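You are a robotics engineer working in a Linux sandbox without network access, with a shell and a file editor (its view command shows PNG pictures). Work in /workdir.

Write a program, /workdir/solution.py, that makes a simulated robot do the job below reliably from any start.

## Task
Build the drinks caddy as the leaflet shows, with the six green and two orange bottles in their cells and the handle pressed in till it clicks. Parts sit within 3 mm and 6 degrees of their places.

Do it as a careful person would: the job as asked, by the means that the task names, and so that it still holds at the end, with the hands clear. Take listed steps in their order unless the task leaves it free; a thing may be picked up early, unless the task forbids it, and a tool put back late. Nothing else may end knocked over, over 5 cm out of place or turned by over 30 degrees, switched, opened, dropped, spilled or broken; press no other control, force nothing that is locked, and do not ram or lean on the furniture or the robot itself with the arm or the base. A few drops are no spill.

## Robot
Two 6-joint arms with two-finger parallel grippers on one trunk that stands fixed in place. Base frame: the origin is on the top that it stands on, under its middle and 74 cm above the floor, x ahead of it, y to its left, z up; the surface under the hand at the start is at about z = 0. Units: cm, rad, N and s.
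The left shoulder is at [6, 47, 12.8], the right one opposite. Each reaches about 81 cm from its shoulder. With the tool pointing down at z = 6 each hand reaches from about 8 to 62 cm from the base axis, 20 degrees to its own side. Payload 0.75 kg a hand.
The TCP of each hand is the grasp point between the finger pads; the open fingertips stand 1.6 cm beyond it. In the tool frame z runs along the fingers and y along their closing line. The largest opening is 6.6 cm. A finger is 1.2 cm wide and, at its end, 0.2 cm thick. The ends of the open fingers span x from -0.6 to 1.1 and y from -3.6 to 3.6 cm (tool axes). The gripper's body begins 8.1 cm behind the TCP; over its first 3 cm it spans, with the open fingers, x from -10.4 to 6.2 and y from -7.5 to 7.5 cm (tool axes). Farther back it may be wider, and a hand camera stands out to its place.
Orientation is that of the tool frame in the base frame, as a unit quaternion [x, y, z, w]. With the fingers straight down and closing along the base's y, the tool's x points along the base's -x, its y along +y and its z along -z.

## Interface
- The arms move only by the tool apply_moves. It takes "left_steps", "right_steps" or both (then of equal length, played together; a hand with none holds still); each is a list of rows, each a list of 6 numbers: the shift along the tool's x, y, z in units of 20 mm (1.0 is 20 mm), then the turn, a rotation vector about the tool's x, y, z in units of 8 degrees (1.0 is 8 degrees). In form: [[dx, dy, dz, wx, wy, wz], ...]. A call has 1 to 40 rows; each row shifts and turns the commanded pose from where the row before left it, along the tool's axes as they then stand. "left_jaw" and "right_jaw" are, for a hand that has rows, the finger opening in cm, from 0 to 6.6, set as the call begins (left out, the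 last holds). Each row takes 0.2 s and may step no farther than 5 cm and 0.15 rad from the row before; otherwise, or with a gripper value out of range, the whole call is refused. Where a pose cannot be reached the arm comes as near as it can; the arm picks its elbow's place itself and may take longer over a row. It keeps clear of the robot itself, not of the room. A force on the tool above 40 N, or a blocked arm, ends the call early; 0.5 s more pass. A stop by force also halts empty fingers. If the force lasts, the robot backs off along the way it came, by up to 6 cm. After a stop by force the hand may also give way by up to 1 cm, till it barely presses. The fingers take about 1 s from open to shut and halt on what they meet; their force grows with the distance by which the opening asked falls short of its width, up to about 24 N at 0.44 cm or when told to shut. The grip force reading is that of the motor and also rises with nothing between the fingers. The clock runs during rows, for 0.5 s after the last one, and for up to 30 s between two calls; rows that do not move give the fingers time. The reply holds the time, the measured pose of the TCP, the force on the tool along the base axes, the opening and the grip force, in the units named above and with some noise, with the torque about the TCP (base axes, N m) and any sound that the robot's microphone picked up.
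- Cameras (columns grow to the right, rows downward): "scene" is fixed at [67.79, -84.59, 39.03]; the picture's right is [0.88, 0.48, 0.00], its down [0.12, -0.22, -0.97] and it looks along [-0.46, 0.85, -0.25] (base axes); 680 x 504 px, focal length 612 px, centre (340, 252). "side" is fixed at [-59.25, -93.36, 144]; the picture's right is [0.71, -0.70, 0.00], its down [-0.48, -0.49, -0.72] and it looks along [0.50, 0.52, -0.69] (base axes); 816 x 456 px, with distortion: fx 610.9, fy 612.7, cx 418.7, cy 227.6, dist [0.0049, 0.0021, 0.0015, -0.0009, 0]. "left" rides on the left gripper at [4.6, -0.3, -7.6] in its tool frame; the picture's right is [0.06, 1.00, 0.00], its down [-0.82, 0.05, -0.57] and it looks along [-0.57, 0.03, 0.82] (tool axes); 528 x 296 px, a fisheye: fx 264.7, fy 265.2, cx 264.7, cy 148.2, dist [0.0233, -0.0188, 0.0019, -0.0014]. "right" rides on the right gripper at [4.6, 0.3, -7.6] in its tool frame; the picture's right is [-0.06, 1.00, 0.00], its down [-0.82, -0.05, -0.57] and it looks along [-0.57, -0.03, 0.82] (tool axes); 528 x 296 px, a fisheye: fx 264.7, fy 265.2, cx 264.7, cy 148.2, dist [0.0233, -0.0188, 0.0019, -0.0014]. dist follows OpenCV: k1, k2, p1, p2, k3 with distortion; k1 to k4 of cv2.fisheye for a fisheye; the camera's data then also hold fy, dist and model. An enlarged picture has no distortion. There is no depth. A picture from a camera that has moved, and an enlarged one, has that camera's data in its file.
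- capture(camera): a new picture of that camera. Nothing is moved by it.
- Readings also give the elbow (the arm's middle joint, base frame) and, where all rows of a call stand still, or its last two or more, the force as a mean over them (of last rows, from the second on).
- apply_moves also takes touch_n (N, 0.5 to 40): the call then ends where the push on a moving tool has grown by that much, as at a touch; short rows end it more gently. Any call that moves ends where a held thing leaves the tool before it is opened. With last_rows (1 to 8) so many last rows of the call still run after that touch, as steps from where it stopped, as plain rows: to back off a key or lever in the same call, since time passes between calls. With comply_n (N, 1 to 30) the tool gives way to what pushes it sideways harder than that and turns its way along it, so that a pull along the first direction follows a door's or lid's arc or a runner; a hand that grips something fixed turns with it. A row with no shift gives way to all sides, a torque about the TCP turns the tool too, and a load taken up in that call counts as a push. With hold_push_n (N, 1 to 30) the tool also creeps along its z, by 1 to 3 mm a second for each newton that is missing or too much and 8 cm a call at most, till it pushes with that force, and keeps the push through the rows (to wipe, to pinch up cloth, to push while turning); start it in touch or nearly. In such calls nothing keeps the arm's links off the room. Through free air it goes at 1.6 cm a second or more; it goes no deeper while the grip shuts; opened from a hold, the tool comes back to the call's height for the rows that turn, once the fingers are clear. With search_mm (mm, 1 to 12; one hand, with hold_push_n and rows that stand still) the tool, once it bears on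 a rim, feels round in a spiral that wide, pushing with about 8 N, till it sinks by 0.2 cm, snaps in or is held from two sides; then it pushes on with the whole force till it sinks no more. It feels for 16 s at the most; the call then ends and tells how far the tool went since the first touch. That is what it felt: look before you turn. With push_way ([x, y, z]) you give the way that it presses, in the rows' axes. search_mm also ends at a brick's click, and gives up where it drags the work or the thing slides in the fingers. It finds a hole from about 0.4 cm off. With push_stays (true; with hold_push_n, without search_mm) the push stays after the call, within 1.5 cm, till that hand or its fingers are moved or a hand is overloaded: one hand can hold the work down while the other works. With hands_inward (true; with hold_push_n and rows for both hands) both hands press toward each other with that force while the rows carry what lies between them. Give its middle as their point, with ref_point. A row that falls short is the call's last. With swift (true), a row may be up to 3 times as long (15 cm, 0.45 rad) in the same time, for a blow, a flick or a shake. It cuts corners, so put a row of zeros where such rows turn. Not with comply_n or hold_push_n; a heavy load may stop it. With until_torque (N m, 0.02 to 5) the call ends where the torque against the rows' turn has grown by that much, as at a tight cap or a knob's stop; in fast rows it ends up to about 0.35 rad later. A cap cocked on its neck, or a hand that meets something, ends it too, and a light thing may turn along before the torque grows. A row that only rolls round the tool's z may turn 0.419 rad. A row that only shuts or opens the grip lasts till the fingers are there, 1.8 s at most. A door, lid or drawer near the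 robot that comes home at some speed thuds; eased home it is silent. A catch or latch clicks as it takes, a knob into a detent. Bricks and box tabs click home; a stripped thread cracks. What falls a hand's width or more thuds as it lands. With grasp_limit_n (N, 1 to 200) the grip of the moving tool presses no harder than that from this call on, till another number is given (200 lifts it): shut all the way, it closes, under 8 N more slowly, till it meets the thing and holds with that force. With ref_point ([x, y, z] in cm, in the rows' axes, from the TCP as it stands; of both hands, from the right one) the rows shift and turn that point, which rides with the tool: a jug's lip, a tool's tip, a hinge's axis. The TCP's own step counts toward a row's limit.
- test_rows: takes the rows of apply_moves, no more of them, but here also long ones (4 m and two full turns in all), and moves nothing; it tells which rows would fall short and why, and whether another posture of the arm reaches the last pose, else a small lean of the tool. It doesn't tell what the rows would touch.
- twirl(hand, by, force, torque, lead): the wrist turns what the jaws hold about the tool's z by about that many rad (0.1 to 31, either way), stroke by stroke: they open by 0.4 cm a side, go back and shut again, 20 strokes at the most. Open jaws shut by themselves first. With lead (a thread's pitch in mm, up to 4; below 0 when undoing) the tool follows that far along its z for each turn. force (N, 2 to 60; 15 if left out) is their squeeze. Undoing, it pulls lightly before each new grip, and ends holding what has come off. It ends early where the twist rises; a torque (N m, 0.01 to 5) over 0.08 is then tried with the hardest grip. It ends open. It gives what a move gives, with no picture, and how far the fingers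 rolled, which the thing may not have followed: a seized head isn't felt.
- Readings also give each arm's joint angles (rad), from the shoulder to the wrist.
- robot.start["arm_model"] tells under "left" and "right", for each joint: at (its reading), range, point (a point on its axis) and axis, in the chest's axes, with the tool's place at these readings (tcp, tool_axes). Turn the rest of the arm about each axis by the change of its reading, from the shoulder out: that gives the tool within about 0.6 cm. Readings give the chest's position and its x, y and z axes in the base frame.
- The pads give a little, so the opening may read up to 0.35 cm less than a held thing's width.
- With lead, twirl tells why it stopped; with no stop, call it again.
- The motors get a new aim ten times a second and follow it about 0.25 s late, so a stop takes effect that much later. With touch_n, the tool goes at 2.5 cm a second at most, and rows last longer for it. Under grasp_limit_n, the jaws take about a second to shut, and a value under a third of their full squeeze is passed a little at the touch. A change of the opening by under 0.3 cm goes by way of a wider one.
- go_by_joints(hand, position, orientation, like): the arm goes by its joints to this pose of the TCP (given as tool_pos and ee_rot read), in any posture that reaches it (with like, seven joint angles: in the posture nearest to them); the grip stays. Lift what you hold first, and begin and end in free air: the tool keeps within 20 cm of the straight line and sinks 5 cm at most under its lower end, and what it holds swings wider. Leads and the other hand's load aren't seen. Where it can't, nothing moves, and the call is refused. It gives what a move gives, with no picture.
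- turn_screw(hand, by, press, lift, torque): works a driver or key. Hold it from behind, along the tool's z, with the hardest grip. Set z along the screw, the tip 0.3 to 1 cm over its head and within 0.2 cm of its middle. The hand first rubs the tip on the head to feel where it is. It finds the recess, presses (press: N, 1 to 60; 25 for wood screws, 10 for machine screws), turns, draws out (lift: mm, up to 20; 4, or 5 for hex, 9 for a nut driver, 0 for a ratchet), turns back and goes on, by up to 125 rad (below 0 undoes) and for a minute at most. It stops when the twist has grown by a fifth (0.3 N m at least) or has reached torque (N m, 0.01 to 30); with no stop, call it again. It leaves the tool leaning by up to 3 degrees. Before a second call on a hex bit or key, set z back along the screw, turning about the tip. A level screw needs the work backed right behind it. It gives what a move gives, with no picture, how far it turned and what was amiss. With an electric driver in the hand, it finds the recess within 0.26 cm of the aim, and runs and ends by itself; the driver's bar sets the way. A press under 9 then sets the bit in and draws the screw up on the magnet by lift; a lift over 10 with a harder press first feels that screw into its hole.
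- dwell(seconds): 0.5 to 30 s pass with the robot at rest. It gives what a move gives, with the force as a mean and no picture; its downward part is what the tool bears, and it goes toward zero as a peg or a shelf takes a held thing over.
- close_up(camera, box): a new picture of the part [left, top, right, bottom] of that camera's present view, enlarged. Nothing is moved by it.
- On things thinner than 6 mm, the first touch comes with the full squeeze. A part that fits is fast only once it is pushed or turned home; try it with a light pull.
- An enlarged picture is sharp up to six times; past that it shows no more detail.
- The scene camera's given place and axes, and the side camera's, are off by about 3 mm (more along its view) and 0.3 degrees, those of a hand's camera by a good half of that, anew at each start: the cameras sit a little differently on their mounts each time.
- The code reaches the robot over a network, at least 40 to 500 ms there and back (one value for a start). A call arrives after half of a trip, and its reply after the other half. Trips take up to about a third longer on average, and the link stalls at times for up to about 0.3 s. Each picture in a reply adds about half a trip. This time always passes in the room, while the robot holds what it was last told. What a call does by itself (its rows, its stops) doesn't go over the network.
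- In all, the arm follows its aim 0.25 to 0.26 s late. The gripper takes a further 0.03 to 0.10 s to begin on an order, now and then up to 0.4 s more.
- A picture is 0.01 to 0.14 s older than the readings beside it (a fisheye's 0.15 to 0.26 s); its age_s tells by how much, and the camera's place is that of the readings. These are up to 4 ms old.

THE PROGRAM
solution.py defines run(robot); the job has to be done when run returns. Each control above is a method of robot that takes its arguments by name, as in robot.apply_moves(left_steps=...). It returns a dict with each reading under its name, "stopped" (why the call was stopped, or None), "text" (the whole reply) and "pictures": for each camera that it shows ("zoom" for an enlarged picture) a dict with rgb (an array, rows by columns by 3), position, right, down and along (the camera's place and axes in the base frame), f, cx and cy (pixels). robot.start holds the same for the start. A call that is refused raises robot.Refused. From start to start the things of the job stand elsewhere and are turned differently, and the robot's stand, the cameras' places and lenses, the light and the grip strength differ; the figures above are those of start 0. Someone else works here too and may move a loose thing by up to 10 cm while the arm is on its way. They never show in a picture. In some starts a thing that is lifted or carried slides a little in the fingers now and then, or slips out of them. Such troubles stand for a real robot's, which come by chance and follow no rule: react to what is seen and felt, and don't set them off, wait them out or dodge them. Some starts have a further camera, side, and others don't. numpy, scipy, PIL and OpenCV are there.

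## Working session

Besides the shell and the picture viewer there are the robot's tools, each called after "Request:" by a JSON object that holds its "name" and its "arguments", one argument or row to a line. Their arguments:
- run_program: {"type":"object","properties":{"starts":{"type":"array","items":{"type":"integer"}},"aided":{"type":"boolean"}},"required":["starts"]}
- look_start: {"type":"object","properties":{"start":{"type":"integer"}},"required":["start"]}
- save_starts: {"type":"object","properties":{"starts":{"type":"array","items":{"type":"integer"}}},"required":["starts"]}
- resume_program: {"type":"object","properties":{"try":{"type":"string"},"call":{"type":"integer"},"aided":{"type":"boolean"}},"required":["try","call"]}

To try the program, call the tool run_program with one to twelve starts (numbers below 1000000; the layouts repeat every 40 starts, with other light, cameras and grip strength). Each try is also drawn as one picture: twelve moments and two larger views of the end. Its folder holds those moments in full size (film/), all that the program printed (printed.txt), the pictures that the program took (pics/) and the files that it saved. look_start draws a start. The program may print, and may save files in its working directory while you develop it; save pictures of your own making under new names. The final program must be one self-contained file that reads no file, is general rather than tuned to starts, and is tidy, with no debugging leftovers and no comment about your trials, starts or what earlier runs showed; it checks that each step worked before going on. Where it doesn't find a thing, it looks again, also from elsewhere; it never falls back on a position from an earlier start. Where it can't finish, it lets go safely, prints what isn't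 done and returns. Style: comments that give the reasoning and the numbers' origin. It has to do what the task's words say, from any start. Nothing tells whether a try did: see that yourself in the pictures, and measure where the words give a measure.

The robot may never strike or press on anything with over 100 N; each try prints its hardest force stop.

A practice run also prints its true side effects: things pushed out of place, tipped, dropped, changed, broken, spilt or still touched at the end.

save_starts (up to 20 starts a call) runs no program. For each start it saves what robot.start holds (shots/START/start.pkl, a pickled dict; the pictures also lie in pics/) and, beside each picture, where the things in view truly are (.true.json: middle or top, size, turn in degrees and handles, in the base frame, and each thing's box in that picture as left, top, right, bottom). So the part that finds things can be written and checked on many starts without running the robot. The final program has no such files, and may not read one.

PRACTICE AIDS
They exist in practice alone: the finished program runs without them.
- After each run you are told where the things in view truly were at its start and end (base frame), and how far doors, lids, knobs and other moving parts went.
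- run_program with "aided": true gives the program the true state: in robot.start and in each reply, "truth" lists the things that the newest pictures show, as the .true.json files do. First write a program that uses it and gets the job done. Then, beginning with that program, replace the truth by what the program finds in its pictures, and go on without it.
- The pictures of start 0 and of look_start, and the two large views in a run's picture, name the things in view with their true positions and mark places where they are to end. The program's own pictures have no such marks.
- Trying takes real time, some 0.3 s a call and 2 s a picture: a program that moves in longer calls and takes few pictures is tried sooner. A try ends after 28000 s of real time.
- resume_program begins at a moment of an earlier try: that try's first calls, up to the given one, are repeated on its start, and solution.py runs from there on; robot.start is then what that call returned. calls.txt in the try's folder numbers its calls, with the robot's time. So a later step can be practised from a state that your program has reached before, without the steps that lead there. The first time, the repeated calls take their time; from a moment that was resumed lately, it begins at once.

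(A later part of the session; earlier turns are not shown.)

```bash
cd /workdir && cat src/j_build.py
```

```text
# --------------------------------------------------------------------------
# The job
# --------------------------------------------------------------------------

# Where a hand looks round from, above everything on the table: distance from its shoulder, and the
# bearings of the arm and of the camera toward the middle. Each round looks from other places.
SURVEY_HEIGHT = 34
ROUNDS = (((38, 55, 30), (27, 80, 75), (24, 40, 30), (11, 0, 80), (11, 0, 35), (11, 0, -5)),
          ((24, 10, 15), (36, 15, 70), (37, 45, 110), (36, 70, 20), (22, 75, -15), (13, 30, 55)))
PARKED = (11, 0, 35)
LIFT = 2.2                      # how far a part is lifted clear of its seat before it is carried off
CONTACT = 7.0                   # N upward; in free air, friction alone reads up to about 3
SEATED = 0.35                   # a part that is no higher than this over its seat is let go
BARRED = 50.0                   # added to the cost of a grip that the robot would refuse, so that it comes last
SETBACKS = 7                    # how many things may go wrong in a row before the job is given up


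def raised_posture(arm, reach, waist, bearing):
    inward = -np.sign(arm.kinematics.shoulder[1]) * DEG
    place = turn(inward * waist * Z) @ (reach, 0, SURVEY_HEIGHT - arm.kinematics.shoulder[2])
    return arm.kinematics.solve(pose(place, pointing(inward * bearing, 0.0)))


def sits_well(part):
    """Whether a part is within the task's 3 mm and 6 degrees of its seat."""
    miss = apply(part.local, part.shape.middle) - apply(part.seat.local, part.shape.middle)
    return norm(miss) < 0.3 and part.local[2, 2] > np.cos(6 * DEG)


class Builder:
    def __init__(self, robot):
        self.world = World(robot)
        self.steps = []
        self.setbacks, self.fewest_undone = 0, np.inf   # setbacks count from the last progress
        self.under_way = []                             # the moves that have been begun, the latest last
        self.visits = collections.Counter()             # how often each part has been set down

    # ---- looking

    def survey(self, posts):
        """Views from the fixed cameras, and from each free hand at each of the posts."""
        world, shots = self.world, []

        def capture(camera):
            picture = world.robot.capture(camera=camera.name)["pictures"][camera.name]
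            camera.learn_tint(picture)
            shots.append((picture, camera, [arm.tool.angles for arm in world.arms]))

        for arm in world.arms:
            for post in () if arm.held else posts:
                with contextlib.suppress(Trouble):
                    self.raise_to(arm, post)
                    capture(world.cameras[arm.side])
            self.park()
        for camera in world.fixed_cameras if posts else world.cameras.values():
            capture(camera)
        return [View(*shot) for shot in shots]

    def look_round(self, views):
        """Adds to some views till it is sure where everything is: a glance, then looks from more and more places."""
        world = self.world
        for posts in ((),) * bool(world.known()) + ROUNDS:
            views = views + self.survey(posts)
            confirm(world, views, world.free_standing())
            find_missing(world, views)
            if self.steps:
                find_fallen(world, views)
            self.record('survey')  #DEV
            if not world.missing():
                return

    def record(self, what):  #DEV
        keep('state', what, [(t.name, t.known, t.pose) for t in self.world.things], {n: c.pose for n, c in self.world.cameras.items()}, self.world.robot_balls())  #DEV

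    def views_of(self, points, fixed=True):
        """Enlarged views of some points, by the hands' cameras and perhaps the fixed ones."""
        views = [self.world.shoot(camera, points) for camera in self.world.cameras.values() if fixed or camera.arm]
        return [view for view in views if view]

    def check_scene(self, move):
        """Just before a grip: is the part still there, and everything else?"""
        world, part = self.world, move.part
        views = [world.shoot(camera, part.points() if camera.arm is move.arm else None)
                 for camera in world.cameras.values() if camera.arm is not move.arm.other]
        views = [view for view in views if view]
        # A thing that is hard to see from here must not hold up the job over and over.
        insist(world, views, world.free_standing() if self.setbacks < 2 else [part.parent or part])
        if part.parent:
            track(world, views, part, part, (evenly(0.03, 0.003), evenly(0.6, 0.06)))
        self.record('before ' + part.name)  #DEV

    def check_part(self, move, nudge, fixed=True):
        """Measures the part, held or let go, against its seat's holder, which may have been nudged so far."""
        world, part, holders = self.world, move.part, [move.seat.holder] * bool(move.seat.holder)
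        views = self.views_of(np.vstack([part.points()] + [holder.points()[::6] for holder in holders]), fixed)
        insist(world, views, holders, nudge)
        if move.arm.held:
            seen = track(world, views, part, move.arm.hold, (gripped(0.05, 0.01), gripped(0.6, 0.1), gripped(1.5, 0.3)))
        else:
            seen = track(world, views, part, part, (standing(0.15, 0.003), evenly(0.8, 0.08)))
        self.record(('load ' if move.arm.held else 'after ') + part.name)  #DEV
        note('  miss', self.miss(move), 'hold', twist_of(move.arm.hold.local) / evenly(1, DEG))  #DEV
        return seen

    def miss(self, move):  #DEV
        return twist_of(inverse(move.over_seat(0)) @ move.part.pose) / evenly(1, DEG)  #DEV

    # ---- getting about

    def travel(self, arm, goal):
        if not arm.reaches(goal, -0.6 * JOINT_SLACK):
            raise Trouble("the %s arm can't reach that far" % arm.side)
        if not arm.anchored:
            arm.anchor()
        length = effort(arm.tool.angles, goal)
        if length > 0.3:
            vias = route(self.world, arm, goal)
            if not vias:
                raise Trouble("there is no free way for the %s arm" % arm.side)
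            arm.follow(vias, BRISK if length > 15 else CAREFUL)

    def travel_to_any(self, arm, goals):
        for goal in goals[:-1]:
            with contextlib.suppress(Trouble):
                return self.travel(arm, goal)
        self.travel(arm, goals[-1])

    def raise_to(self, arm, post):
        arm.opening = OPEN
        self.travel(arm, raised_posture(arm, *post))

    def park(self):
        """Draws back the free hands, the higher one first."""
        for arm in sorted(self.world.arms, key=lambda arm: -arm.tool.pose[2, 3]):
            with contextlib.suppress(Trouble):
                if not arm.held and effort(arm.tool.angles, raised_posture(arm, *PARKED)) > 3:
                    self.raise_to(arm, PARKED)

    def watch(self, move):
        """Posts the other hand where its camera will see the part over its seat."""
        world, watcher, holder = self.world, move.arm.other, move.seat.holder or self.world.caddy
        groups = [apply(move.over_seat(move.seat.depth + HOVER), move.part.shape.balls[:, :3]), holder.points()[::6]]
        watcher.opening = OPEN
        self.travel_to_any(watcher, [*lookouts(world, watcher, groups, move.busy(), [move.part, holder])[:4],
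                                     raised_posture(watcher, *PARKED)])

    def make_way(self, move):
        """Takes the other hand, with what it holds, well clear of a move."""
        world, arm = self.world, move.arm.other
        postures = postures_near(arm, arm.tool.angles, 300, 40, np.random.default_rng(0))
        room = world.gaps(arm.balls(postures, load=arm.load()), np.vstack(move.busy()) + (0, 0, 0, 3), [arm.held]).min(1)
        self.travel_to_any(arm, postures[np.argsort(effort(postures, arm.tool.angles) - 20 * room)[:4]])

    # ---- one move

    def take(self, move):
        arm, part = move.arm, move.part
        arm.opening = part.handling.opening
        self.under_way.append(move)
        for _ in range(3):
            self.travel(arm, arm.solve(move.grip_pose() @ BACK_OFF))
            self.check_scene(move)
            if norm((move.grip_pose() @ BACK_OFF - arm.tool.pose)[:3, 3]) < 1.2:
                break
        arm.settle(move.grip_pose() @ BACK_OFF, 0.35, tries=2)
        arm.glide(move.grip_pose() @ pose(-2.8 * Z))
        arm.glide(move.grip_pose())
        arm.settle(move.grip_pose(), 0.15)
        # The pads centre the part along their closing line; the rest of the miss stays in the hold.
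        slid = twist_of(inverse(arm.tool.pose) @ move.grip_pose()) * (1, 0, 1, 0, 1, 0)
        arm.set_jaws(0.0)
        note('grip', part.name, arm.width, slid, twist_of(inverse(arm.tool.pose) @ move.grip_pose()))  #DEV
        if not arm.grips(part):
            raise Trouble("the fingers missed the " + part.name)
        arm.take_hold(part, move.grip, twist_pose(slid))
        arm.glide(shifted(arm.tool.pose, (move.origin.depth + LIFT) * Z))

    def bring(self, move):
        """Carries the part to its seat, and stops for a look while it is still above what the holder holds."""
        arm, hover = move.arm, move.seat.depth + HOVER
        top = max([hover] + [2 * part.shape.half[2] + 1.7 for part in self.world.contents(move.seat.holder)])
        goals = arm.solve(arm.holding_at(move.over_seat(np.linspace(top, hover, 5))))
        room = self.world.gaps(arm.balls(goals), arm.other.balls()[0], [move.part]).min(1)
        fit = arm.reaches(goals, 0.03) & (room > 1.5)
        self.travel(arm, goals[fit.argmax() if fit.any() else -1])

    def line_up(self, move, nudge):
        """Looks and moves till the part hovers over its seat."""
        for first in (True, False, False):
            if not self.check_part(move, nudge if first else 0.01, fixed=first) and first:
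                raise Trouble("the %s doesn't show in the fingers" % move.part.name)
            hover = move.over_seat(move.seat.depth + HOVER)
            if np.abs(move.part.points() - apply(hover, move.part.shape.balls[:, :3])).max() < 1.0:
                break
            self.travel(move.arm, move.arm.solve(move.arm.holding_at(hover)))

    def lower(self, move, height, sway=False, free=False):
        """Lowers the held part to a height over its seat, and tells whether it got there unhindered."""
        arm = move.arm
        if sway:
            heights = np.linspace(move.height(), height, move.handling.sway_rows + 1)[1:]
            arm.play(arm.sway(arm.solve(arm.holding_at(move.over_seat(heights)))), free)
        else:
            arm.glide(arm.holding_at(move.over_seat(height)), SLOW, free)
        note('  lower', height, self.miss(move), arm.force)  #DEV
        return move.height() - height < 1.0 and arm.force[2] < CONTACT

    def descend(self, move):
        """Lowers the part into its seat in short steps, till it is down or something holds it up."""
        arm, part, depth = move.arm, move.part, move.seat.depth
        for height in (depth + 2.0, depth + 1.1, depth + 0.4):
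            self.lower(move, height, free=True)
        # The slots have less play than the arm has error, so the part sways till it is past every rim.
        mouth = np.arange(depth - 0.5, max(min(depth, RIM - FLOOR) - 1.7, 0.3), -0.8)
        if not all(self.lower(move, height, sway=True) for height in mouth):
            return
        if part.handling is not BOTTLE_HANDLING:
            # A long part that catches at one end pivots in the fingers, with too little force to be felt.
            self.check_part(move, 0.1, fixed=False)
            if part.pose[2, 2] < np.cos(3 * DEG):
                return
        if not all(self.lower(move, height) for height in np.arange(0.4, move.height() - 0.4, 1.1)[::-1]):
            return
        if part.handling is BOTTLE_HANDLING:
            arm.settle(arm.holding_at(move.over_seat(0.35)), 0.12, tries=2)     # a cell has 2 mm of play each way
        for height in (0.0, -0.3, -0.6, -0.9):
            if not self.lower(move, height) or move.height() < 0.12:
                return

    def press_home(self, move):
        """Presses the handle in; its catches take at 5 to 15 N, and 10 N after the click make sure of both."""
        arm = move.arm
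        with contextlib.suppress(Trouble):
            for depth in np.arange(0.5, 3.8, 0.4):
                if arm.force[2] > (10 if arm.clicked else 25):
                    break
                self.lower(move, -depth)
            self.lower(move, max(move.height(), 0.0))
        return arm.clicked

    def insert(self, move):
        """Brings the hovering part home, and tells whether it got there."""
        move.arm.clicked = False
        self.descend(move)
        if move.height() > SEATED:
            self.check_part(move, 0.1, fixed=False)     # it may be down all the same, having slid in the fingers
        if move.part is self.world.handle and move.seat.holder is self.world.caddy:
            return (move.arm.clicked or move.height() < 2 * SEATED) and self.press_home(move)
        return move.height() < SEATED

    def deliver(self, move):
        arm, part = move.arm, move.part
        self.bring(move)
        for attempt in range(3):
            self.line_up(move, 0.2 if attempt else 0.03)
            if self.insert(move):
                break
            note('JAM', part.name)  #DEV
            arm.glide(shifted(arm.tool.pose, (move.seat.depth + HOVER - move.height()) * Z))
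        else:
            raise Trouble("the %s won't go in" % part.name)
        arm.set_jaws(part.handling.opening)
        arm.held = None
        part.put_in(move.seat, move.leaving_turn)
        if move.seat is not move.origin:
            part.shunned.clear()
        self.visits[part, move.seat] += 1
        arm.glide(arm.tool.pose @ BACK_OFF)
        self.under_way.pop()
        self.check_part(move, 0.2)

    # ---- when something has gone wrong

    def withdraw(self, move):
        """Frees a hand from where it got stuck: with its load straight up, without it back along the fingers."""
        arm = move.arm
        if arm.held and not arm.grips(arm.held):
            arm.held.placed, arm.held.near_seats, arm.held = False, [move.origin, move.seat], None
        if arm.held:
            arm.glide(shifted(arm.tool.pose, max(0.5, FLOOR + PLATE_HEIGHT + 1 - arm.held.pose[2, 3]) * Z))
        else:
            arm.set_jaws(move.handling.opening)
            if self.world.gaps(arm.balls(), NO_BALLS).min() < 1.5:
                arm.glide(arm.tool.pose @ BACK_OFF)

    def recover(self):
        """Gets clear, looks round, and sets down the parts that are still held."""
        for move in self.under_way:
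            with contextlib.suppress(Trouble):
                self.withdraw(move)
        self.under_way = [move for move in self.under_way if move.arm.held]
        views = [view for part in self.world.missing() for seat in part.near_seats
                 for view in self.views_of(apply(seat.pose, part.shape.balls[:, :3]))]
        self.park()
        self.look_round(views)
        while self.under_way:
            self.under_way[-1] = move = self.onward(self.under_way[-1])
            if not move.arm.other.held:
                self.watch(move)
            self.deliver(move)
        if self.world.missing():
            raise Trouble("the %s can't be found" % self.world.missing()[0].name)

    def onward(self, move):
        """How to go on with a part in hand: to its seat once more, and after that back to where it came from."""
        held = np.where(np.arange(len(move.handling.grips)) == move.choice, 0, np.inf)
        for seat in (move.origin, move.seat) if move.resumed else (move.seat, move.origin):
            onward = Move(move.arm, move.part, seat, (held, [pose()] * len(held)),
                          grip_costs(self.world, move.arm, move.part, seat))
            onward.origin, onward.resumed = move.origin, True
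            if np.isfinite(onward.cost) and (not seat.holder or seat.holder.known):
                return onward
        raise Trouble("there is nowhere to put the " + move.part.name)

    def let_go(self, arm):
        """The last resort: lowers the load till something bears it, and opens."""
        with contextlib.suppress(Trouble):
            for _ in range(int(arm.held.points()[:, 2].min()) + 1):
                if arm.force[2] < CONTACT:
                    arm.glide(shifted(arm.tool.pose, -Z), SLOW, free=False)
        arm.set_jaws(arm.held.handling.opening)
        arm.held.put(arm.held.pose, evenly(0, 0))
        arm.held = None
        arm.glide(arm.tool.pose @ BACK_OFF)

    # ---- the whole

    def plan_steps(self):
        """The leaflet's steps, each with its parts and their seats; the orange bottles fill the pair of cells at one end."""
        world, caddy = self.world, self.world.caddy
        end = 1 if caddy.pose[1, 0] < 0 else -1         # the caddy's ends are alike; the right one is nearer the bottles
        cells = [Seat(caddy, pose((end * x * PITCH, y * PITCH, FLOOR)), PLATE_HEIGHT)
                 for x in (-1.5, -0.5, 0.5, 1.5) for y in (-0.5, 0.5)]
        return [([world.long], [Seat(caddy, pose(FLOOR * Z), RIM - FLOOR)]),
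                (world.shorts, [Seat(caddy, flat_pose(x, 0, np.pi / 2, FLOOR), RIM - FLOOR) for x in (-PITCH, 0, PITCH)]),
                (world.greens, cells[:6]), (world.oranges, cells[6:]),
                ([world.handle], [Seat(caddy, pose(SOCKET_FLOOR * Z), SOCKET_TOP - SOCKET_FLOOR)])]

    def next_move(self):
        """The next move of the first step that isn't done; None once all are."""
        for parts, seats in self.steps:
            seated = [part for part in parts if part.seat in seats]
            for part in seated:
                # The handle has clicked, so it is home and locked.
                if not sits_well(part) and part is not self.world.handle and self.visits[part, part.seat] < 3:
                    return choose_move(self.world, [part], [part.seat], [])
            if len(seated) < len(parts):
                free = [seat for seat in seats if all(part.seat is not seat for part in seated)]
                return choose_move(self.world, [part for part in parts if part not in seated], free, seated)
        return None

    def allowed(self, move):
        """Next to its own base, the robot keeps more distance than the hand needs, so it is asked about the grip."""
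        arm, tool = move.arm, move.grip_pose()
        outward = (tool[:3, 3] - arm.kinematics.shoulder) * (1, 1, 0)
        if norm(outward) > 23:
            return True
        if arm.opening != move.handling.opening:
            arm.set_jaws(move.handling.opening)
        return not arm.guarded(shifted(tool, -0.3 * unit(outward)))

    def has_way(self, move):
        """Whether the part, once lifted, can be carried to its seat; this is played through in the model alone."""
        world, arm, before = self.world, move.arm, self.world.estimator.snapshot()
        arm.tool.read(arm.solve(shifted(move.grip_pose(), (move.origin.depth + LIFT) * Z)))
        arm.other.tool.read(raised_posture(arm.other, *PARKED))
        arm.take_hold(move.part, move.grip)
        if move.aside:
            move.aside.part.put(pose(), evenly(0, 0), arm.other.tool)
        way = route(world, arm, arm.solve(arm.holding_at(move.over_seat(move.seat.depth + HOVER))))
        world.estimator.restore(before)
        arm.held = None
        return bool(way)

    def carry_out(self, move):
        first = move.aside or move
        self.watch(first)
        self.take(first)
        if move.aside:
            self.park()
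            self.make_way(move)
            self.take(move)
            self.deliver(move)
            self.watch(first)
        self.deliver(first)

    def work(self):
        self.steps = self.steps or self.plan_steps()
        for move in iter(self.next_move, None):
            note('MOVE', move.part.name, move.arm.side, move.cost, move.part.pose[:2, 3], move.seat.pose[:2, 3], move.grip[:3, 3], move.grip[:3, 2], bool(move.aside))  #DEV
            if move.cost < BARRED and not self.allowed(move):
                move.shun(BARRED, 0)
            elif move.cost < BARRED and not self.has_way(move):
                move.shun(EASY, np.pi)
            else:
                self.carry_out(move)
            if len(self.undone()) < self.fewest_undone:
                self.setbacks, self.fewest_undone = 0, len(self.undone())

    def build(self):
        while self.setbacks < SETBACKS:
            try:
                self.recover()
                self.work()
                break
            except (Trouble, self.world.robot.Refused) as trouble:
                print("Setback:", trouble)
                self.setbacks += 1
                note('TROUBLE', trouble)  #DEV
                for move in self.under_way[-1:]:
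                    move.shun(1.5, 15 * DEG)            # another time, the part is gripped from another direction
        for arm in self.world.arms:
            with contextlib.suppress(Trouble):
                if arm.held:
                    self.let_go(arm)
        self.park()

    def undone(self):
        """The names of the parts that aren't in their places."""
        seats = [seat for _, step_seats in self.steps for seat in step_seats]
        return [thing.name for thing in self.world.things if thing.handling and not (thing.seat in seats and sits_well(thing))]


def run(robot):
    builder = Builder(robot)
    builder.build()
    undone = builder.undone()
    print("Not in place: " + ", ".join(undone) if undone else "The caddy is built.")
```

```bash
cd /workdir && cat src/i_plan.py
```

```text
# --------------------------------------------------------------------------
# Planning: ways through the clutter, grips, and posts to watch from
# --------------------------------------------------------------------------

LEVERS = np.array([45, 40, 35, 22, 22, 14])     # about how far a radian of each joint moves the hand, cm
NO_BALLS = np.zeros((0, 4))
HOVER = 2.8                                     # height over a seat's mouth at which a part is lined up
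EASY = 8.0                                      # a move that costs less is made without seeking a detour
OVERHEAD = FLOOR + BOTTLE_HEIGHT + 1.7          # a level that clears every bottle


def effort(first, second):
    return norm((second - first) * LEVERS, axis=-1)


def postures_near(arm, angles, count, spread, rng):
    """Postures above and around a given one; a held thing stays upright in them."""
    tool = arm.tool.parent.pose @ arm.kinematics.chain(angles + arm.tool.offsets)[0]
    inward = unit((arm.kinematics.shoulder - tool[:3, 3]) * (1, 1, 0))
    size, up, back, stray = rng.random((4, count, 1))
    # The first ones lie straight up, or up and toward the shoulder, where there is more reach.
    size[:16], stray[:16] = 1, 0
    up[:16, 0], back[:16, 0] = np.array(list(itertools.product((0.15, 0.35, 0.6, 0.85), (0, 0.45, 0.7, 1)))).T
    shift = spread * size * (up * Z + 0.7 * back ** 2 * inward + 0.5 * stray * rng.normal(size=(count, 3)))
    near = arm.solve(pose(tool[:3, 3] + shift, turn(size * stray * rng.normal(size=(count, 1)) * Z) @ tool[:3, :3]))
    if not arm.held:
        near[::3] = (angles + spread * size * (0.5 * stray * rng.normal(size=(count, 6)) - np.eye(6)[1]) / LEVERS)[::3]
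    return np.vstack([angles, near[arm.reaches(near)]])


def route(world, arm, goal):
    """Postures that lead to the goal by a short way with room to spare; None if there is no way."""
    ends, rng = np.array([arm.tool.angles, goal]), np.random.default_rng(0)
    others, load, opening = arm.other.balls()[0], arm.load(), max(arm.width, arm.opening)
    end_room = world.gaps(arm.balls(ends, opening, load), others, [arm.held]).min(1)
    if end_room[1] < -0.2:
        return None
    # Things may have been moved, so high ways are safer, above all while one is missing.
    level, caution = (28, 1.0) if world.missing() else (OVERHEAD, 0.1)

    def cost(first, second):
        length = effort(first, second)
        path = np.linspace(first, second, 2 + int(length / 1.5))
        balls = arm.balls(path, opening, load)
        gaps = world.gaps(balls, others, [arm.held]).min(1)
        # Only next to an end may the way be as tight as that end is.
        if (gaps < np.minimum(0.8, (end_room - 0.25 + 0.05 * effort(path[:, None], ends)).min(1))).any():
            return np.inf
        lowest = (balls[..., 2] - balls[..., 3])[:, :-len(LINK_RADII)].min(1)
        strain = 2 * np.maximum(3.5 - gaps, 0) ** 2 + caution * np.maximum(level - lowest, 0)
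        if arm.held:
            tilt = np.arccos(np.clip((arm.kinematics.chain(path)[0] @ arm.hold.local @ arm.held.local)[:, 2, 2], -1, 1))
            if tilt.max() > max(arm.held.handling.tilt, tilt[0] + 0.1):
                return np.inf
            strain += 10 * tilt ** 2
        return length * (1 + strain.mean())

    for count, spread in ((50, 25), (160, 40)):
        outs, ins = (postures_near(arm, end, count, spread, rng) for end in ends)
        legs = np.add.outer([cost(ends[0], via) for via in outs], [cost(via, goal) for via in ins])
        legs[1:] += 4                   # each stop on the way costs a little
        legs[:, 1:] += 4
        bounds = legs + effort(outs[:, None], ins)
        best, vias = np.inf, None
        # Raised vias are likelier to see each other, so they are tried sooner.
        heights = np.add.outer(*(arm.kinematics.chain(side)[0][:, 2, 3] for side in (outs, ins)))
        for index in np.r_[0, np.argsort(bounds, None)[:count], np.argsort(bounds - 3 * heights, None)[:2 * count]]:
            a, b = np.unravel_index(index, bounds.shape)
            if bounds[a, b] < best:
                total = legs[a, b] + cost(outs[a], ins[b])
                if total < best:
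                    best, vias = total, [outs[a]] * bool(a) + [ins[b]] * bool(b) + [goal]
        if vias:
            note('  route', arm.side, len(vias), best, effort(*ends), end_room, min(world.gaps(arm.balls(np.linspace(a, b, 30), opening, load), others, [arm.held]).min() for a, b in zip([ends[0]] + vias, vias)))  #DEV
            return vias
    return None


class Handling:
    """How a kind of part is held."""

    def __init__(self, grips, width, opening, mass, sway_rows=36, tilt=np.pi):
        """grips: (place in the part, roll about its x, lean in the fingers' plane in degrees, cost)."""
        self.grips = np.array([pose(place, turn(roll * DEG * X) @ turn((180 - lean) * DEG * Y))
                               for place, roll, lean, _ in grips])
        self.costs = np.array([cost + (lean / 30) ** 2 for _, _, lean, cost in grips])
        self.width, self.opening, self.mass = width, opening, mass
        self.sway_rows = sway_rows      # how long it feels for a seat's mouth
        self.tilt = tilt                # how far it may tip on its way


# A plate pivots easily between the pads, and less so the deeper it is held. The short
# dividers are held beside their middle, where the long one will cross.
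LONG_HANDLING = Handling([((x, 0, z), 0, lean, 0.3 * abs(x) + 0.5 * (z - 3.2))
                          for x in (0, -3.2, 3.2) for z in (3.2, 5.5) for lean in range(-50, 51, 10)],
                         width=PLATE_THICKNESS, opening=2.8, mass=0.06)
SHORT_HANDLING = Handling([((x, 0, z), 0, lean, abs(x) - 3 + z - 4.8)
                           for x in (-3, 3, -3.8, 3.8) for z in (4.8, 5.6, 6.4) for lean in range(-60, 61, 10)],
                          width=PLATE_THICKNESS, opening=2.2, mass=0.03)
# A bottle hangs by its cap, which leaves room for the fingers among full cells. The more they lean, the lower
# they can hold it without meeting its shoulder. Tipped far, it would swing round between the pads.
BOTTLE_HANDLING = Handling([((0, 0, BOTTLE_HEIGHT - 0.6 - 0.4 * np.sin(lean * DEG) ** 2), 0, lean, 0.5 * (lean < 0))
                            for lean in range(-20, 81, 10)],
                           width=2 * CAP_RADIUS, opening=5.6, mass=0.3, sway_rows=12, tilt=25 * DEG)
# A fallen one is held by its body, near its centre of weight, to be stood up.
LYING_HANDLING = Handling([((0, 0, z), 0, lean, abs(z - 6.5)) for z in (4.5, 6.5, 8.5)
                           for lean in (-70, -60, -50, -40, 40, 50, 60, 70, 80)],
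                          width=2 * BOTTLE_RADIUS, opening=OPEN, mass=0.3)
# The handle is held in the middle of its bar, from above or, for more reach, from the side.
HANDLE_HANDLING = Handling([((x, 0, BAR_LEVEL), roll, lean, 1.0 * bool(roll) + (x / 2.5) ** 2) for x in (0, -2, 2, -4, 4, -6, 6)
                            for roll in (0, -90, 90) for lean in range(-70, 71, 10)],
                           width=1.8, opening=5.0, mass=0.12)


def grip_costs(world, arm, part, seat, but=()):
    """How awkward each grip is on a part in a seat, and lifted out of it.

    Gives the costs and, for each, the best of the turns that leave the part looking the same.
    """
    handling, frame, rise = part.handling, seat.pose, seat.depth + HOVER
    turns = flat_pose(0, 0, np.arange(0, 2 * np.pi - 0.01, part.shape.period))
    tools = ((frame @ turns)[:, None] @ handling.grips).reshape(-1, 4, 4)
    angles = np.array([arm.solve(station) for station in (tools, tools @ BACK_OFF, shifted(tools, rise * Z))])
    able = arm.reaches(angles, 0.04).all(0) & (np.ptp(angles, axis=0).max(1) < 1.0)
    costs = np.full(len(tools), np.inf)
    if able.any():
        angles = angles[:, able]
        balls = arm.balls(angles.reshape(-1, 6), handling.opening).reshape(3, able.sum(), -1, 4)
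        gaps = world.gaps(balls, NO_BALLS, [part, *but]).min(0)
        own = part.shape.distance(apply(inverse(frame), balls[0, ..., :3])) - balls[0, ..., 3]
        body = gaps[:, 2 * len(FINGER_BALLS):].min(1)
        raised = [arm.reaches(arm.solve(shifted(tools[able], (level - frame[2, 3]) * Z))) for level in (13, OVERHEAD, 24)]
        strain = (np.maximum(3 - body, 0) ** 2 + 4 * np.maximum(1 - gaps.min(1), 0) + 0.7 * (3 - np.sum(raised, axis=0))
                  + 10 * np.maximum(0.35 - arm.kinematics.slack(angles).min(0), 0)
                  + 0.3 * np.abs(angles[0, :, 3]) + 0.15 * np.abs(angles[0, :, 5]))
        costs[able] = np.where((np.minimum(gaps, own).min(1) > 0.2) & (body > 0.5), strain, np.inf)
    costs = costs.reshape(len(turns), -1)
    return costs.min(0), turns[costs.argmin(0)]


def pointing(bearing, lean):
    """Tool axes with the camera facing along a bearing and the fingers leaning that way from straight down."""
    return turn_about(Z, bearing) @ turn_about(Y, np.pi - lean)


def lookouts(world, arm, groups, busy, but):
    """Postures from which a hand's camera sees each group of points, best first.

    busy holds the other arm's balls at each station of its work, first where it is to be watched.
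    """
    camera, target = world.cameras[arm.side], np.mean([points.mean(0) for points in groups], axis=0)
    toward = target - arm.kinematics.shoulder
    aside, slope, distance = np.array(list(itertools.product(
        np.arange(-75, 76, 15) * DEG, np.arange(20, 66, 15) * DEG, (32, 40, 50, 62)))).T
    # The view is widest 21 degrees off the fingers' axis, level with their tips.
    axes = pointing(np.arctan2(toward[1], toward[0]) + aside, (90 - 21) * DEG - slope)
    sight = axes @ turn(-21 * DEG * Y)[:, 2]
    angles = arm.solve(pose(target - distance[:, None] * sight - axes @ camera.local[:3, 3], axes))
    angles = np.vstack([arm.tool.angles, angles[arm.reaches(angles, 0.05)]])
    balls = arm.balls(angles, OPEN)
    tools = arm.tool.parent.pose @ arm.kinematics.chain(angles + arm.tool.offsets)[0]
    free = (world.gaps(balls, np.vstack(busy) + (0, 0, 0, 3)).min(1) > 3) & (tools[:, 2, 3] > OVERHEAD)
    scores = []
    for posture, eye, own in zip(angles[free], tools[free] @ camera.local, balls[free]):
        shares = [(camera.lens.shows(camera.lens.project(apply(inverse(eye), points)))
                   & ~world.hidden(eye[:3, 3], points, np.vstack([own, busy[0], FIXED_BALLS]), but)).mean()
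                  for points in groups]
        scores.append(np.prod(shares) ** (1 / len(groups)) - 0.008 * norm(eye[:3, 3] - target)
                      - 0.01 * np.sqrt(effort(posture, arm.tool.angles)))
    note('  lookouts', len(scores), max(scores, default=-9.0))  #DEV
    return angles[free][np.argsort(scores)[::-1]]


class Move:
    """The best way for one arm to bring a part to a seat, from the grips' costs at both ends."""

    def __init__(self, arm, part, seat, taking, leaving, aside=None):
        self.arm, self.part, self.seat, self.handling = arm, part, seat, part.handling
        self.way = arm, part.handling, bool(aside)
        costs = part.handling.costs + part.shunned[self.way] + taking[0] + leaving[0]
        self.aside = aside              # a move by which the other arm holds something out of the way meanwhile
        self.origin, self.resumed = part.seat or present_seat(part), False
        self.choice, self.cost = costs.argmin(), costs.min() + (aside.cost + 3 if aside else 0)
        self.grip = part.handling.grips[self.choice]
        self.taking_turn, self.leaving_turn = taking[1][self.choice], leaving[1][self.choice]

    def shun(self, cost, within):
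        """Makes this grip dearer from now on, and those whose direction is within an angle of it."""
        alike = self.handling.grips[:, :3, 2] @ self.grip[:3, 2] > np.cos(within) + 1e-6
        alike[self.choice] = True
        self.part.shunned[self.way] += cost * alike

    def grip_pose(self):
        return self.part.pose @ self.taking_turn @ self.grip

    def over_seat(self, height):
        """The part's pose at a height over its seat, or at each of many."""
        return shifted(self.seat.pose @ self.leaving_turn, np.multiply.outer(height, Z))

    def height(self):
        return (inverse(self.seat.pose) @ self.part.pose)[2, 3]

    def busy(self):
        """The balls of the arm and the part at stations along the move, first hovering over the seat."""
        over = self.over_seat(np.array([self.seat.depth + HOVER, 0, OVERHEAD])) @ self.grip
        stations = self.arm.solve(np.array([*over, self.grip_pose(), self.grip_pose() @ BACK_OFF]))
        stations = np.vstack([stations, np.linspace(stations[2], stations[4], 6)[1:-1], self.arm.tool.angles])
        return self.arm.balls(stations, self.handling.width, moved_balls(inverse(self.grip), self.part.shape.balls))


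def present_seat(part):
    """Just where a part now stands."""
    return Seat(part.parent, part.local, part.seat.depth if part.seat else 0.0)


def free_spots(world, count):
    """Yields seats for a bottle on the table, roomy and in reach of both arms."""
    spots = TABLE_GRID[14:56:2, 40:104:2].reshape(-1, 3)
    column = np.array([(0, 0, z, BOTTLE_RADIUS) for z in (3, 8, 14)])
    room = world.gaps(np.pad(spots, ((0, 0), (0, 1)))[:, None] + column, NO_BALLS, floor=False).min(1)
    stretch = np.max([norm(spots - arm.kinematics.shoulder * (1, 1, 0), axis=1) for arm in world.arms], axis=0)
    merit = np.where(room > 2, 2 * room - stretch, -np.inf)
    for _ in range(count):
        if np.isfinite(merit.max()):
            spot = spots[merit.argmax()]
            merit[norm(spots - spot, axis=1) < 7] = -np.inf
            yield Seat(None, pose(spot), 0.0)


def by_cost(move):
    return move.cost


def relays(world, taking, leaving):
    """Moves that set a bottle down on the way, to be gripped anew; each costs as much as both legs."""
    handle, (_, bottle) = world.handle, next(iter(taking))
    starts = [(arm, part, costs, None) for (arm, part), costs in taking.items()]
    for arm, part in taking if handle.parent is world.stand else ():
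        # A bottle far behind the handle can be reached only while the other hand holds the handle up.
        holding = grip_costs(world, arm.other, handle, present_seat(handle))
        starts.append((arm, part, grip_costs(world, arm, part, present_seat(part), [handle]),
                       Move(arm.other, handle, handle.seat, holding, holding)))
    for spot in free_spots(world, 8):
        there = {arm: grip_costs(world, arm, bottle, spot) for arm in world.arms}
        move = min((Move(arm, part, spot, costs, there[arm], aside) for arm, part, costs, aside in starts), key=by_cost)
        move.cost += 2 + min((bottle.handling.costs + there[arm][0] + costs).min() for (arm, _), (costs, _) in leaving.items())
        yield move


def swaps(world, taking, leaving, seated):
    """Moves that pass a seated divider on, as it can't stand alone, and leave its slot to a loose one."""
    for part in seated:
        there = {arm: grip_costs(world, arm, part, present_seat(part)) for arm in world.arms}
        move = min((Move(arm, part, seat, there[arm], costs) for (arm, seat), costs in leaving.items()), key=by_cost)
        move.cost += 2 + min(Move(arm, loose, part.seat, costs, there[arm]).cost for (arm, loose), costs in taking.items())
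        yield move


def rightings(world, fallen):
    """Moves that stand a fallen bottle up on a free spot."""
    taking = {(arm, part): grip_costs(world, arm, part, present_seat(part)) for arm in world.arms for part in fallen}
    for spot, ((arm, part), costs) in itertools.product(free_spots(world, 16), taking.items()):
        yield Move(arm, part, spot, costs, grip_costs(world, arm, part, spot))


def choose_move(world, loose, free, seated):
    """The next move toward having the loose parts in the free seats."""
    fallen, loose = [part for part in loose if part.lying], [part for part in loose if not part.lying]
    if fallen:
        move = min(rightings(world, fallen), key=by_cost)
        if np.isfinite(move.cost):
            return move
        if not loose:
            raise Trouble("no arm can stand the %s up" % move.part.name)
    taking = {(arm, part): grip_costs(world, arm, part, present_seat(part)) for arm in world.arms for part in loose}
    leaving = {(arm, seat): grip_costs(world, arm, loose[0], seat) for arm in world.arms for seat in free}
    moves = [[min((Move(arm, part, seat, taking[arm, part], leaving[arm, seat]) for arm in world.arms), key=by_cost)
              for seat in free] for part in loose]
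    costs = np.array([[move.cost for move in row] for row in moves])
    note('costs', costs.min(1), costs.min(0))  #DEV
    easy = [moves[a][b] for a, b in zip(*linear_sum_assignment(np.minimum(costs, EASY))) if costs[a, b] < EASY]
    if easy:
        # The seat farthest from its arm comes first, before nearer parts stand in the way.
        return max(easy, key=lambda move: norm(move.seat.pose[:3, 3] - move.arm.kinematics.shoulder))
    bottles = loose[0].handling is BOTTLE_HANDLING
    detours = relays(world, taking, leaving) if bottles else swaps(world, taking, leaving, seated)
    move = min(itertools.chain(*moves, detours), key=by_cost)
    if np.isinf(move.cost):
        raise Trouble("no arm can bring the %s to its place" % loose[0].name)
    return move
```

```bash
cd /workdir && cat src/g_world.py src/h_search.py
```

```text
# --------------------------------------------------------------------------
# The world as the robot knows it: things, cameras and what is in the way
# --------------------------------------------------------------------------

# The robot's own fixed parts as balls: the two arm bases, and the mast that leans back between them.
FIXED_BALLS = np.array([(6, y, z, r) for y in (-47, 47) for z, r in ((1, 9.0), (11, 4.5))]
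                       + [(0, 0, 2, 6.0), (-0.5, 0, 8, 4.0)]
                       + [(-0.27 * (z - 6), 0, z, 3.0) for z in range(13, 80, 5)])
# A bottle that has fallen over, from the spot of the table under its middle.
LYING = pose((-BOTTLE_HEIGHT / 2, 0, BOTTLE_RADIUS), turn(90 * DEG * Y))


class Seat:
    """A place for a part: a pose in a holder, or on the table, and how deep the part goes in there."""

    def __init__(self, holder, local, depth):
        self.holder, self.local, self.depth = holder, local, depth

    @property
    def pose(self):
        return self.holder.pose @ self.local if self.holder else self.local


class Thing(Node):
    def __init__(self, estimator, name, shape, handling):
        super().__init__(estimator, pose(), evenly(0, 0))
        self.name, self.shape, self.usual_handling = name, shape, handling
        self.placed, self.seat, self.lying = False, None, False
        self.near_seats = []                            # where it may have dropped in, once it has slipped
        self.shunned = collections.defaultdict(float)   # for each way of taking it, what its grips cost extra

    @property
    def known(self):
        return self.placed and (not self.parent or self.parent.known)

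    @property
    def handling(self):
        return LYING_HANDLING if self.lying else self.usual_handling

    def resting(self, shift, yaw):
        """Its uncertainty on the table; on its side, its x and z have changed places."""
        return standing(shift, yaw)[[2, 1, 0, 5, 4, 3]] if self.lying else standing(shift, yaw)

    def put(self, local, sigma, parent=None):
        self.reset(local, sigma, parent)
        self.placed, self.seat = True, None

    def put_on_table(self, place, lying):
        self.lying = lying
        self.put(place @ LYING if lying else place, self.resting(1.2, 5 * DEG))    # as far as colours can tell

    def put_in(self, seat, turning=pose(), doubt=0.0):
        play = np.array((0.15, 0.08, 0.03, 0.02, 0.004, 0.008))                     # that of a plate in a slot
        self.put(seat.local @ turning, play + doubt, seat.holder)
        self.seat, self.lying = seat, False

    def points(self):
        return apply(self.pose, self.shape.balls[:, :3])

    def overlaps(self, points):
        """Whether a good share of the points lie within its bounds."""
        return (np.abs(apply(inverse(self.pose), points) - self.shape.middle) < self.shape.half).all(1).mean() > 0.25


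def camera_pose(picture):
    axes = Rotation.from_matrix(np.c_[picture["right"], picture["down"], picture["along"]])
    return pose(picture["position"], axes.as_matrix())


class Camera(Node):
    def __init__(self, estimator, name, picture, arm):
        self.name, self.arm, self.lens = name, arm, Lens(picture)
        self.table_tints = []
        # The uncertainties are those stated for the cameras' mounts.
        if arm:
            super().__init__(estimator, inverse(arm.tool.pose) @ camera_pose(picture), evenly(0.15, 0.004), arm.tool)
        else:
            super().__init__(estimator, camera_pose(picture), (0.35, 0.35, 0.8, 0.006, 0.006, 0.006))

    def learn_tint(self, picture):
        """Notes the table's tint: that of the lightest spots where the table lies between the arms."""
        spots = np.array(list(itertools.product(range(10, 50, 2), range(-46, 48, 2), [0])))
        pixels = self.lens.project(apply(inverse(camera_pose(picture)), spots))
        pixels = pixels[self.lens.shows(pixels)]
        if len(pixels):
            rgb = sample(cv2.blur(np.float32(picture["rgb"]), (3, 3)), pixels[None])[0]
            self.table_tints.append(tints(rgb[rgb.sum(1) >= 0.8 * np.percentile(rgb.sum(1), 90)]))


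class View(Picture):
    """A picture, with how the arms stood when it was taken."""

    def __init__(self, picture, camera, postures):
        super().__init__(picture, np.median(np.vstack(camera.table_tints), axis=0))
        self.camera, self.postures = camera, postures


class World:
    def __init__(self, robot):
        self.robot, self.estimator = robot, Estimator()
        self.arms = [Arm(robot, side, self.estimator) for side in ("left", "right")]
        self.arms[0].other, self.arms[1].other = self.arms[::-1]
        sides = {arm.side: arm for arm in self.arms}
        self.cameras = {name: Camera(self.estimator, name, picture, sides.get(name))
                        for name, picture in robot.start["pictures"].items()}
        self.fixed_cameras = [camera for camera in self.cameras.values() if not camera.arm]
        self.things = []
        self.caddy = self.add("caddy", caddy_shape())
        self.rack = self.add("divider holder", rack_shape())
        self.stand = self.add("handle holder", stand_shape())
        self.handle = self.add("handle", handle_shape(), HANDLE_HANDLING)
        self.long = self.add("long divider", divider_shape(LONG_HALF, (-PITCH, 0, PITCH), True), LONG_HANDLING)
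        self.shorts = [self.add("short divider", divider_shape(SHORT_HALF, (0,), False), SHORT_HANDLING) for _ in range(3)]
        self.greens = [self.add("green bottle", BottleShape("green"), BOTTLE_HANDLING) for _ in range(6)]
        self.oranges = [self.add("orange bottle", BottleShape("orange"), BOTTLE_HANDLING) for _ in range(2)]
        self.leaflet = self.add("leaflet", leaflet_shape())
        self.handle.put_in(Seat(self.stand, pose(BOARD * Z), 3.2))
        for plate, y in zip([self.long] + self.shorts, RACK_PLACES):
            plate.put_in(Seat(self.rack, pose((0, y, BOARD)), 1.8))

    def add(self, name, shape, handling=None):
        self.things.append(Thing(self.estimator, name, shape, handling))
        return self.things[-1]

    def known(self, but=()):
        return [thing for thing in self.things if thing.known and thing not in but]

    def missing(self):
        return [thing for thing in self.things if not thing.known and thing is not self.leaflet]

    def free_standing(self):
        return [thing for thing in self.known([self.leaflet]) if not thing.parent]

    def contents(self, holder):
        return [thing for thing in self.things if holder and thing.parent is holder and thing.placed]

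    def robot_balls(self):
        """All of the robot that can hide something, with the gaps from each shoulder up filled in."""
        balls = [FIXED_BALLS]
        for arm in self.arms:
            own, shoulder = arm.balls()[0], arm.kinematics.shoulder
            balls += [own, np.c_[np.linspace(shoulder, own[-1, :3], 12), [5.2, 4.6, 4.0] + [3.2] * 9]]
        return np.vstack(balls)

    def gaps(self, balls, more_balls, but=(), floor=True):
        """Each ball's distance from the table, the walls, the things and some other balls."""
        centres, radii = balls[..., :3].reshape(-1, 3), balls[..., 3].ravel()
        things = self.known(but)
        # Walls stand close behind the table's far and left edges, so the room is
        # taken to end with the leaflet, the outermost thing, or just past the left arm's base.
        corner = np.maximum((72, 61), self.leaflet.points().max(0)[:2] + 1)
        others = np.vstack([FIXED_BALLS, more_balls])
        gaps = np.minimum(np.minimum(centres[:, 2] if floor else np.inf, (corner - centres[:, :2]).min(1)),
                          (cdist(centres, others[:, :3]) - others[:, 3]).min(1))
        for thing in things:
            local = apply(inverse(thing.pose), centres)
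            near = (np.abs(local - thing.shape.middle) - thing.shape.half).max(1) < radii + 5
            gaps[near] = np.minimum(gaps[near], thing.shape.distance(local[near]))
        return np.minimum(gaps - radii, 5).reshape(balls.shape[:-1])

    def hidden(self, eye, points, balls, but=()):
        """Which points the balls or the things hide from an eye."""
        centres, radii = balls[:, :3] - eye, balls[:, 3] + 0.1
        outside = norm(centres, axis=1) > radii
        along = unit(points - eye) @ centres[outside].T
        hidden = ((along > np.sqrt(((centres ** 2).sum(1) - radii ** 2)[outside]))
                  & (along < norm(points - eye, axis=1)[:, None])).any(1)
        for thing in self.known(but):
            back = inverse(thing.pose)
            hidden[~hidden] = thing.shape.hides(apply(back, eye), apply(back, points[~hidden]))
        return hidden

    def shoot(self, camera, points=None):
        """A new view; if points are given, enlarged round them, and None if they are out of sight."""
        box = None
        if points is not None:
            local = apply(inverse(camera.pose), points)
            pixels = camera.lens.project(local)
            seen = camera.lens.shows(pixels) & ~self.hidden(camera.pose[:3, 3], points, self.robot_balls(), self.things)
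            if not seen.any():
                return None
            box = camera.lens.box_round(pixels[seen], 3.5 * camera.lens.focus[0] / np.median(norm(local[seen], axis=1)))
        if box:
            picture = self.robot.close_up(camera=camera.name, box=box)["pictures"]["zoom"]
        else:
            picture = self.robot.capture(camera=camera.name)["pictures"][camera.name]
        return View(picture, camera, [arm.tool.angles for arm in self.arms])

    @contextlib.contextmanager
    def as_in(self, view):
        """Reckons, for a while, with the arms where they were for an earlier view."""
        now = [arm.tool.angles for arm in self.arms]
        for arm, angles in zip(self.arms, view.postures):
            arm.tool.read(angles)
        try:
            yield
        finally:
            for arm, angles in zip(self.arms, now):
                arm.tool.read(angles)

    def hider(self, camera, thing):
        eye, frame, balls = camera.pose[:3, 3], thing.pose, self.robot_balls()
        return lambda points: self.hidden(eye, apply(frame, points), balls, [thing])

    def sight(self, view, thing):
        """How many points of a thing's outline a view should show."""
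        with self.as_in(view):
            placed = inverse(view.camera.pose) @ thing.pose
            return len(Trace(view.lens, thing.shape, placed, self.hider(view.camera, thing)).pixels)

    def presence(self, view, thing):
        """How much of the thing's colour shows where it should be; 1 if too little of it is in sight to tell."""
        points = thing.shape.balls[:, :3]
        with self.as_in(view):
            pixels = view.lens.project(apply(inverse(view.camera.pose) @ thing.pose, points))
            seen = view.lens.shows(pixels) & ~self.hider(view.camera, thing)(points)
        seen &= sample(view.colours["black"], pixels[None])[0] < 0.5        # that would be the robot
        return sample(view.colours[thing.shape.colour], pixels[None, seen]).mean() if seen.mean() > 0.4 else 1.0

    def match(self, view, thing):
        with self.as_in(view):
            placed, _, spread = self.estimator.relation(view.camera, thing)
            return match_outline(view, thing.shape, placed, spread + np.diag(evenly(0.02, 0.001) ** 2),
                                 self.hider(view.camera, thing))

    def accept(self, view, thing, match):
        with self.as_in(view):
            self.estimator.update(view.camera, thing, match)


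# --------------------------------------------------------------------------
# Finding things: colours seen from many sides suggest places on the table,
# and a place is believed once the thing's outline fits there
# --------------------------------------------------------------------------

TABLE_GRID = np.stack(np.meshgrid(np.arange(-4.0, 84), np.arange(-72.0, 80), 0.0, indexing="ij"), -1)[:, :, 0]
# Support is the share of an outline that lies on edges: 0.45 to 0.9 for true ones, up to about 0.3 for false ones.
GOOD_SUPPORT, FAIR_SUPPORT = 0.4, 0.33
FEWEST_POINTS = 20


def unexplained(world, view, colour):
    """A view's map of a colour, less the known things that have it."""
    suits = view.colours[colour].copy()
    with world.as_in(view):
        for thing in world.known():
            if thing.shape.colour == colour:
                balls = moved_balls(inverse(view.camera.pose) @ thing.pose, thing.shape.balls)
                balls = balls[balls[:, 2] > balls[:, 3]]
                radii = view.lens.focus[0] * (balls[:, 3] + 0.4) / norm(balls[:, :3], axis=1)
                for pixel, radius in zip(view.lens.project(balls[:, :3]), radii):
                    cv2.circle(suits, pixel.round().astype(int).tolist(), round(radius), 0, cv2.FILLED)
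    return suits


def colour_evidence(world, maps, points):
    """Near 1 where the maps of all views show a colour at the points, below 0 where some show the bare table."""
    suits = bare = 0
    for view, colour_map in maps.items():
        with world.as_in(view):
            pixels = view.lens.project(apply(inverse(view.camera.pose), points))
        shown = view.lens.shows(pixels)
        suits = suits + shown * sample(colour_map, pixels)
        bare = bare + shown * sample(view.colours["table"], pixels)
    return (suits - 2 * bare) / (suits + 2 * bare + 1)


def likely_places(world, views, colour, points, weights, yaws):
    """Yields the poses on the table that give these points the most evidence of a colour, best first."""
    maps = {view: unexplained(world, view, colour) for view in views}
    layers = points[:, 2] // 3
    scores = np.zeros((len(yaws),) + TABLE_GRID.shape[:2])
    reach = int(norm(points[:, :2], axis=1).max()) + 1.5
    for layer in np.unique(layers):
        mine = layers == layer
        evidence = colour_evidence(world, maps, TABLE_GRID + points[mine, 2].mean() * Z)
        for score, yaw in zip(scores, yaws):
            x, y, _ = apply(flat_pose(0, 0, yaw), points[mine]).T
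            kernel = np.histogram2d(x, y, np.arange(-reach, reach + 1), weights=weights[mine])[0]
            score += cv2.filter2D(evidence, -1, kernel / np.abs(weights).sum(), borderType=cv2.BORDER_CONSTANT)
    while scores.max() > 0.1:
        best, row, column = np.unravel_index(scores.argmax(), scores.shape)
        x, y, _ = TABLE_GRID[row, column]
        note('  place', colour, x, y, yaws[best] / DEG, scores.max())  #DEV
        yield flat_pose(x, y, yaws[best])
        alike = np.abs(wrap(yaws - yaws[best])) < 25 * DEG
        scores[alike[:, None, None] & (norm(TABLE_GRID - (x, y, 0), axis=2) < 3.5)] = -1


def refine(world, views, things):
    """Fits things to views, the plainest sight first. Gives the outlines' mean support."""
    sights = [(world.sight(view, thing), view, thing) for view in views for thing in things]
    found, total = 0.0, 10.0            # a few points alone prove nothing
    for count, view, thing in sorted(sights, key=lambda sight: -sight[0]):
        match = world.match(view, thing) if count >= FEWEST_POINTS else None
        if match:
            found, total = found + match.support * match.count, total + match.count
            keep('match', view.camera.name, thing.name, match.support, match.count)  #DEV
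            if match.support > GOOD_SUPPORT:
                world.accept(view, thing, match)
    return found / total


def best_fit(world, views, things, guesses, least=FAIR_SUPPORT):
    """Fits things from each of some guesses, keeps the best fit, and tells whether there was one.

    A guess is a function that sets up the filter; a later one is believed only where it fits clearly better.
    """
    before = after = world.estimator.snapshot()
    for guess in guesses:
        world.estimator.restore(before)
        guess()
        support = refine(world, views, things)
        note('  fit', things[0].name, guess.func.__name__, support, things[0].pose[:3, 3], things[0].pose[:3, 2])  #DEV
        if support > least:
            least, after = support + 0.06, world.estimator.snapshot()
    world.estimator.restore(after)
    return after is not before


def find(world, views, missing, lying=False):
    """Finds things of one kind on the table, with what they hold."""
    shape, contents = missing[0].shape, world.contents(missing[0])
    points = np.vstack([shape.balls[:, :3]] + [apply(part.local, part.shape.balls[:, :3])
                                               for part in contents if part.shape.colour == shape.colour])
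    attitude, period, ways = (LYING, 2 * np.pi, (0, np.pi)) if lying else (pose(), shape.period, (0,))
    # Of the turns that look the same, a thing that was seen before keeps the nearest.
    yaws = yaw_of(missing[0].pose) + np.arange(-period / 2, period / 2, 6 * DEG)
    places = likely_places(world, views, shape.colour, apply(attitude, points), np.ones(len(points)), yaws)
    failures = 0

    def is_free(frame):
        others = world.known([world.leaflet, missing[0], *contents])
        return not any(thing.overlaps(apply(frame, points)) for thing in others)

    while missing and failures < 6:
        place = next(places, None)
        if place is None:
            break
        if not is_free(place @ attitude):
            continue
        before = world.estimator.snapshot()
        guesses = [functools.partial(missing[0].put_on_table, place @ flat_pose(0, 0, way), lying) for way in ways]
        if best_fit(world, views, missing[:1] + contents, guesses) and is_free(missing[0].pose):
            missing.pop(0)
        else:
            world.estimator.restore(before)
            failures += 1


def find_leaflet(world, views):
    """The leaflet is only an obstacle, so its colour places it well enough: white, with table before and beside it."""
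    sheet = [(19.3 * (z / 26.5 - 0.5), y, z) for y in range(-20, 21) for z in (1, 4)]
    around = [(-11.5, y, 0) for y in range(-20, 21)] + [(x, y, 0) for x in range(-10, 0) for y in (-25, -23, 23)]
    weights = np.r_[np.ones(len(sheet)), -np.ones(len(around))]
    places = likely_places(world, views, "white", np.array(sheet + around), weights, np.arange(-9, 10, 3) * DEG)
    place = next(places, None)
    if place is not None:
        world.leaflet.put(place, standing(0, 0))


def find_missing(world, views):
    """Looks for every thing whose place isn't known; the caddy first, as it calibrates the cameras best."""
    for things in ([world.caddy], [world.stand], [world.rack], world.greens, world.oranges):
        if not all(thing.placed for thing in things):
            find(world, views, [thing for thing in things if not thing.placed])
    if not world.leaflet.known:
        find_leaflet(world, views)


def find_fallen(world, views):
    """Looks for missing parts where they would be after a mishap: on their sides, or askew in a seat."""
    for bottles in (world.greens, world.oranges):
        if not all(bottle.placed for bottle in bottles):
            find(world, views, [bottle for bottle in bottles if not bottle.placed], lying=True)
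    for part in world.missing():
        if not part.placed:
            best_fit(world, views, [part], [functools.partial(part.put_in, seat, doubt=doubt)
                                            for doubt in (gripped(0.3, 0.02), gripped(2.0, 0.15))
                                            for seat in part.near_seats if seat.holder and seat.holder.known],
                     GOOD_SUPPORT)


def track(world, views, thing, loose, sigmas):
    """Refits a thing that may have shifted at the loose node, by wider and wider sigmas."""
    return best_fit(world, views, [thing], [functools.partial(loose.loosen, sigma) for sigma in sigmas])


def confirm(world, views, things, nudge=0.05):
    """Follows small shifts of things on the table, and forgets the places of those that should show but don't."""
    for thing in things:
        sights = np.array([world.sight(view, thing) for view in views])
        plain = sights[sights >= FEWEST_POINTS].sum()
        found = plain > 2.5 * FEWEST_POINTS and track(world, views, thing, thing,
                                                      (thing.resting(nudge, nudge / 12), thing.resting(1.2, 0.08)))
        # A far or half hidden outline often fits badly; its colour, 0.5 to 0.9 if it is there, then decides.
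        if not found and (plain > 8 * FEWEST_POINTS or any(world.presence(view, thing) < 0.35 for view in views)):
            thing.placed = False
            note('GONE', thing.name, thing.pose[:3, 3], sights)  #DEV


def insist(world, views, things, nudge=0.05):
    """Confirms things that the work can't go on without."""
    confirm(world, views, things, nudge)
    for thing in things:
        if not thing.known:
            raise Trouble("the %s isn't where it was" % thing.name)
```

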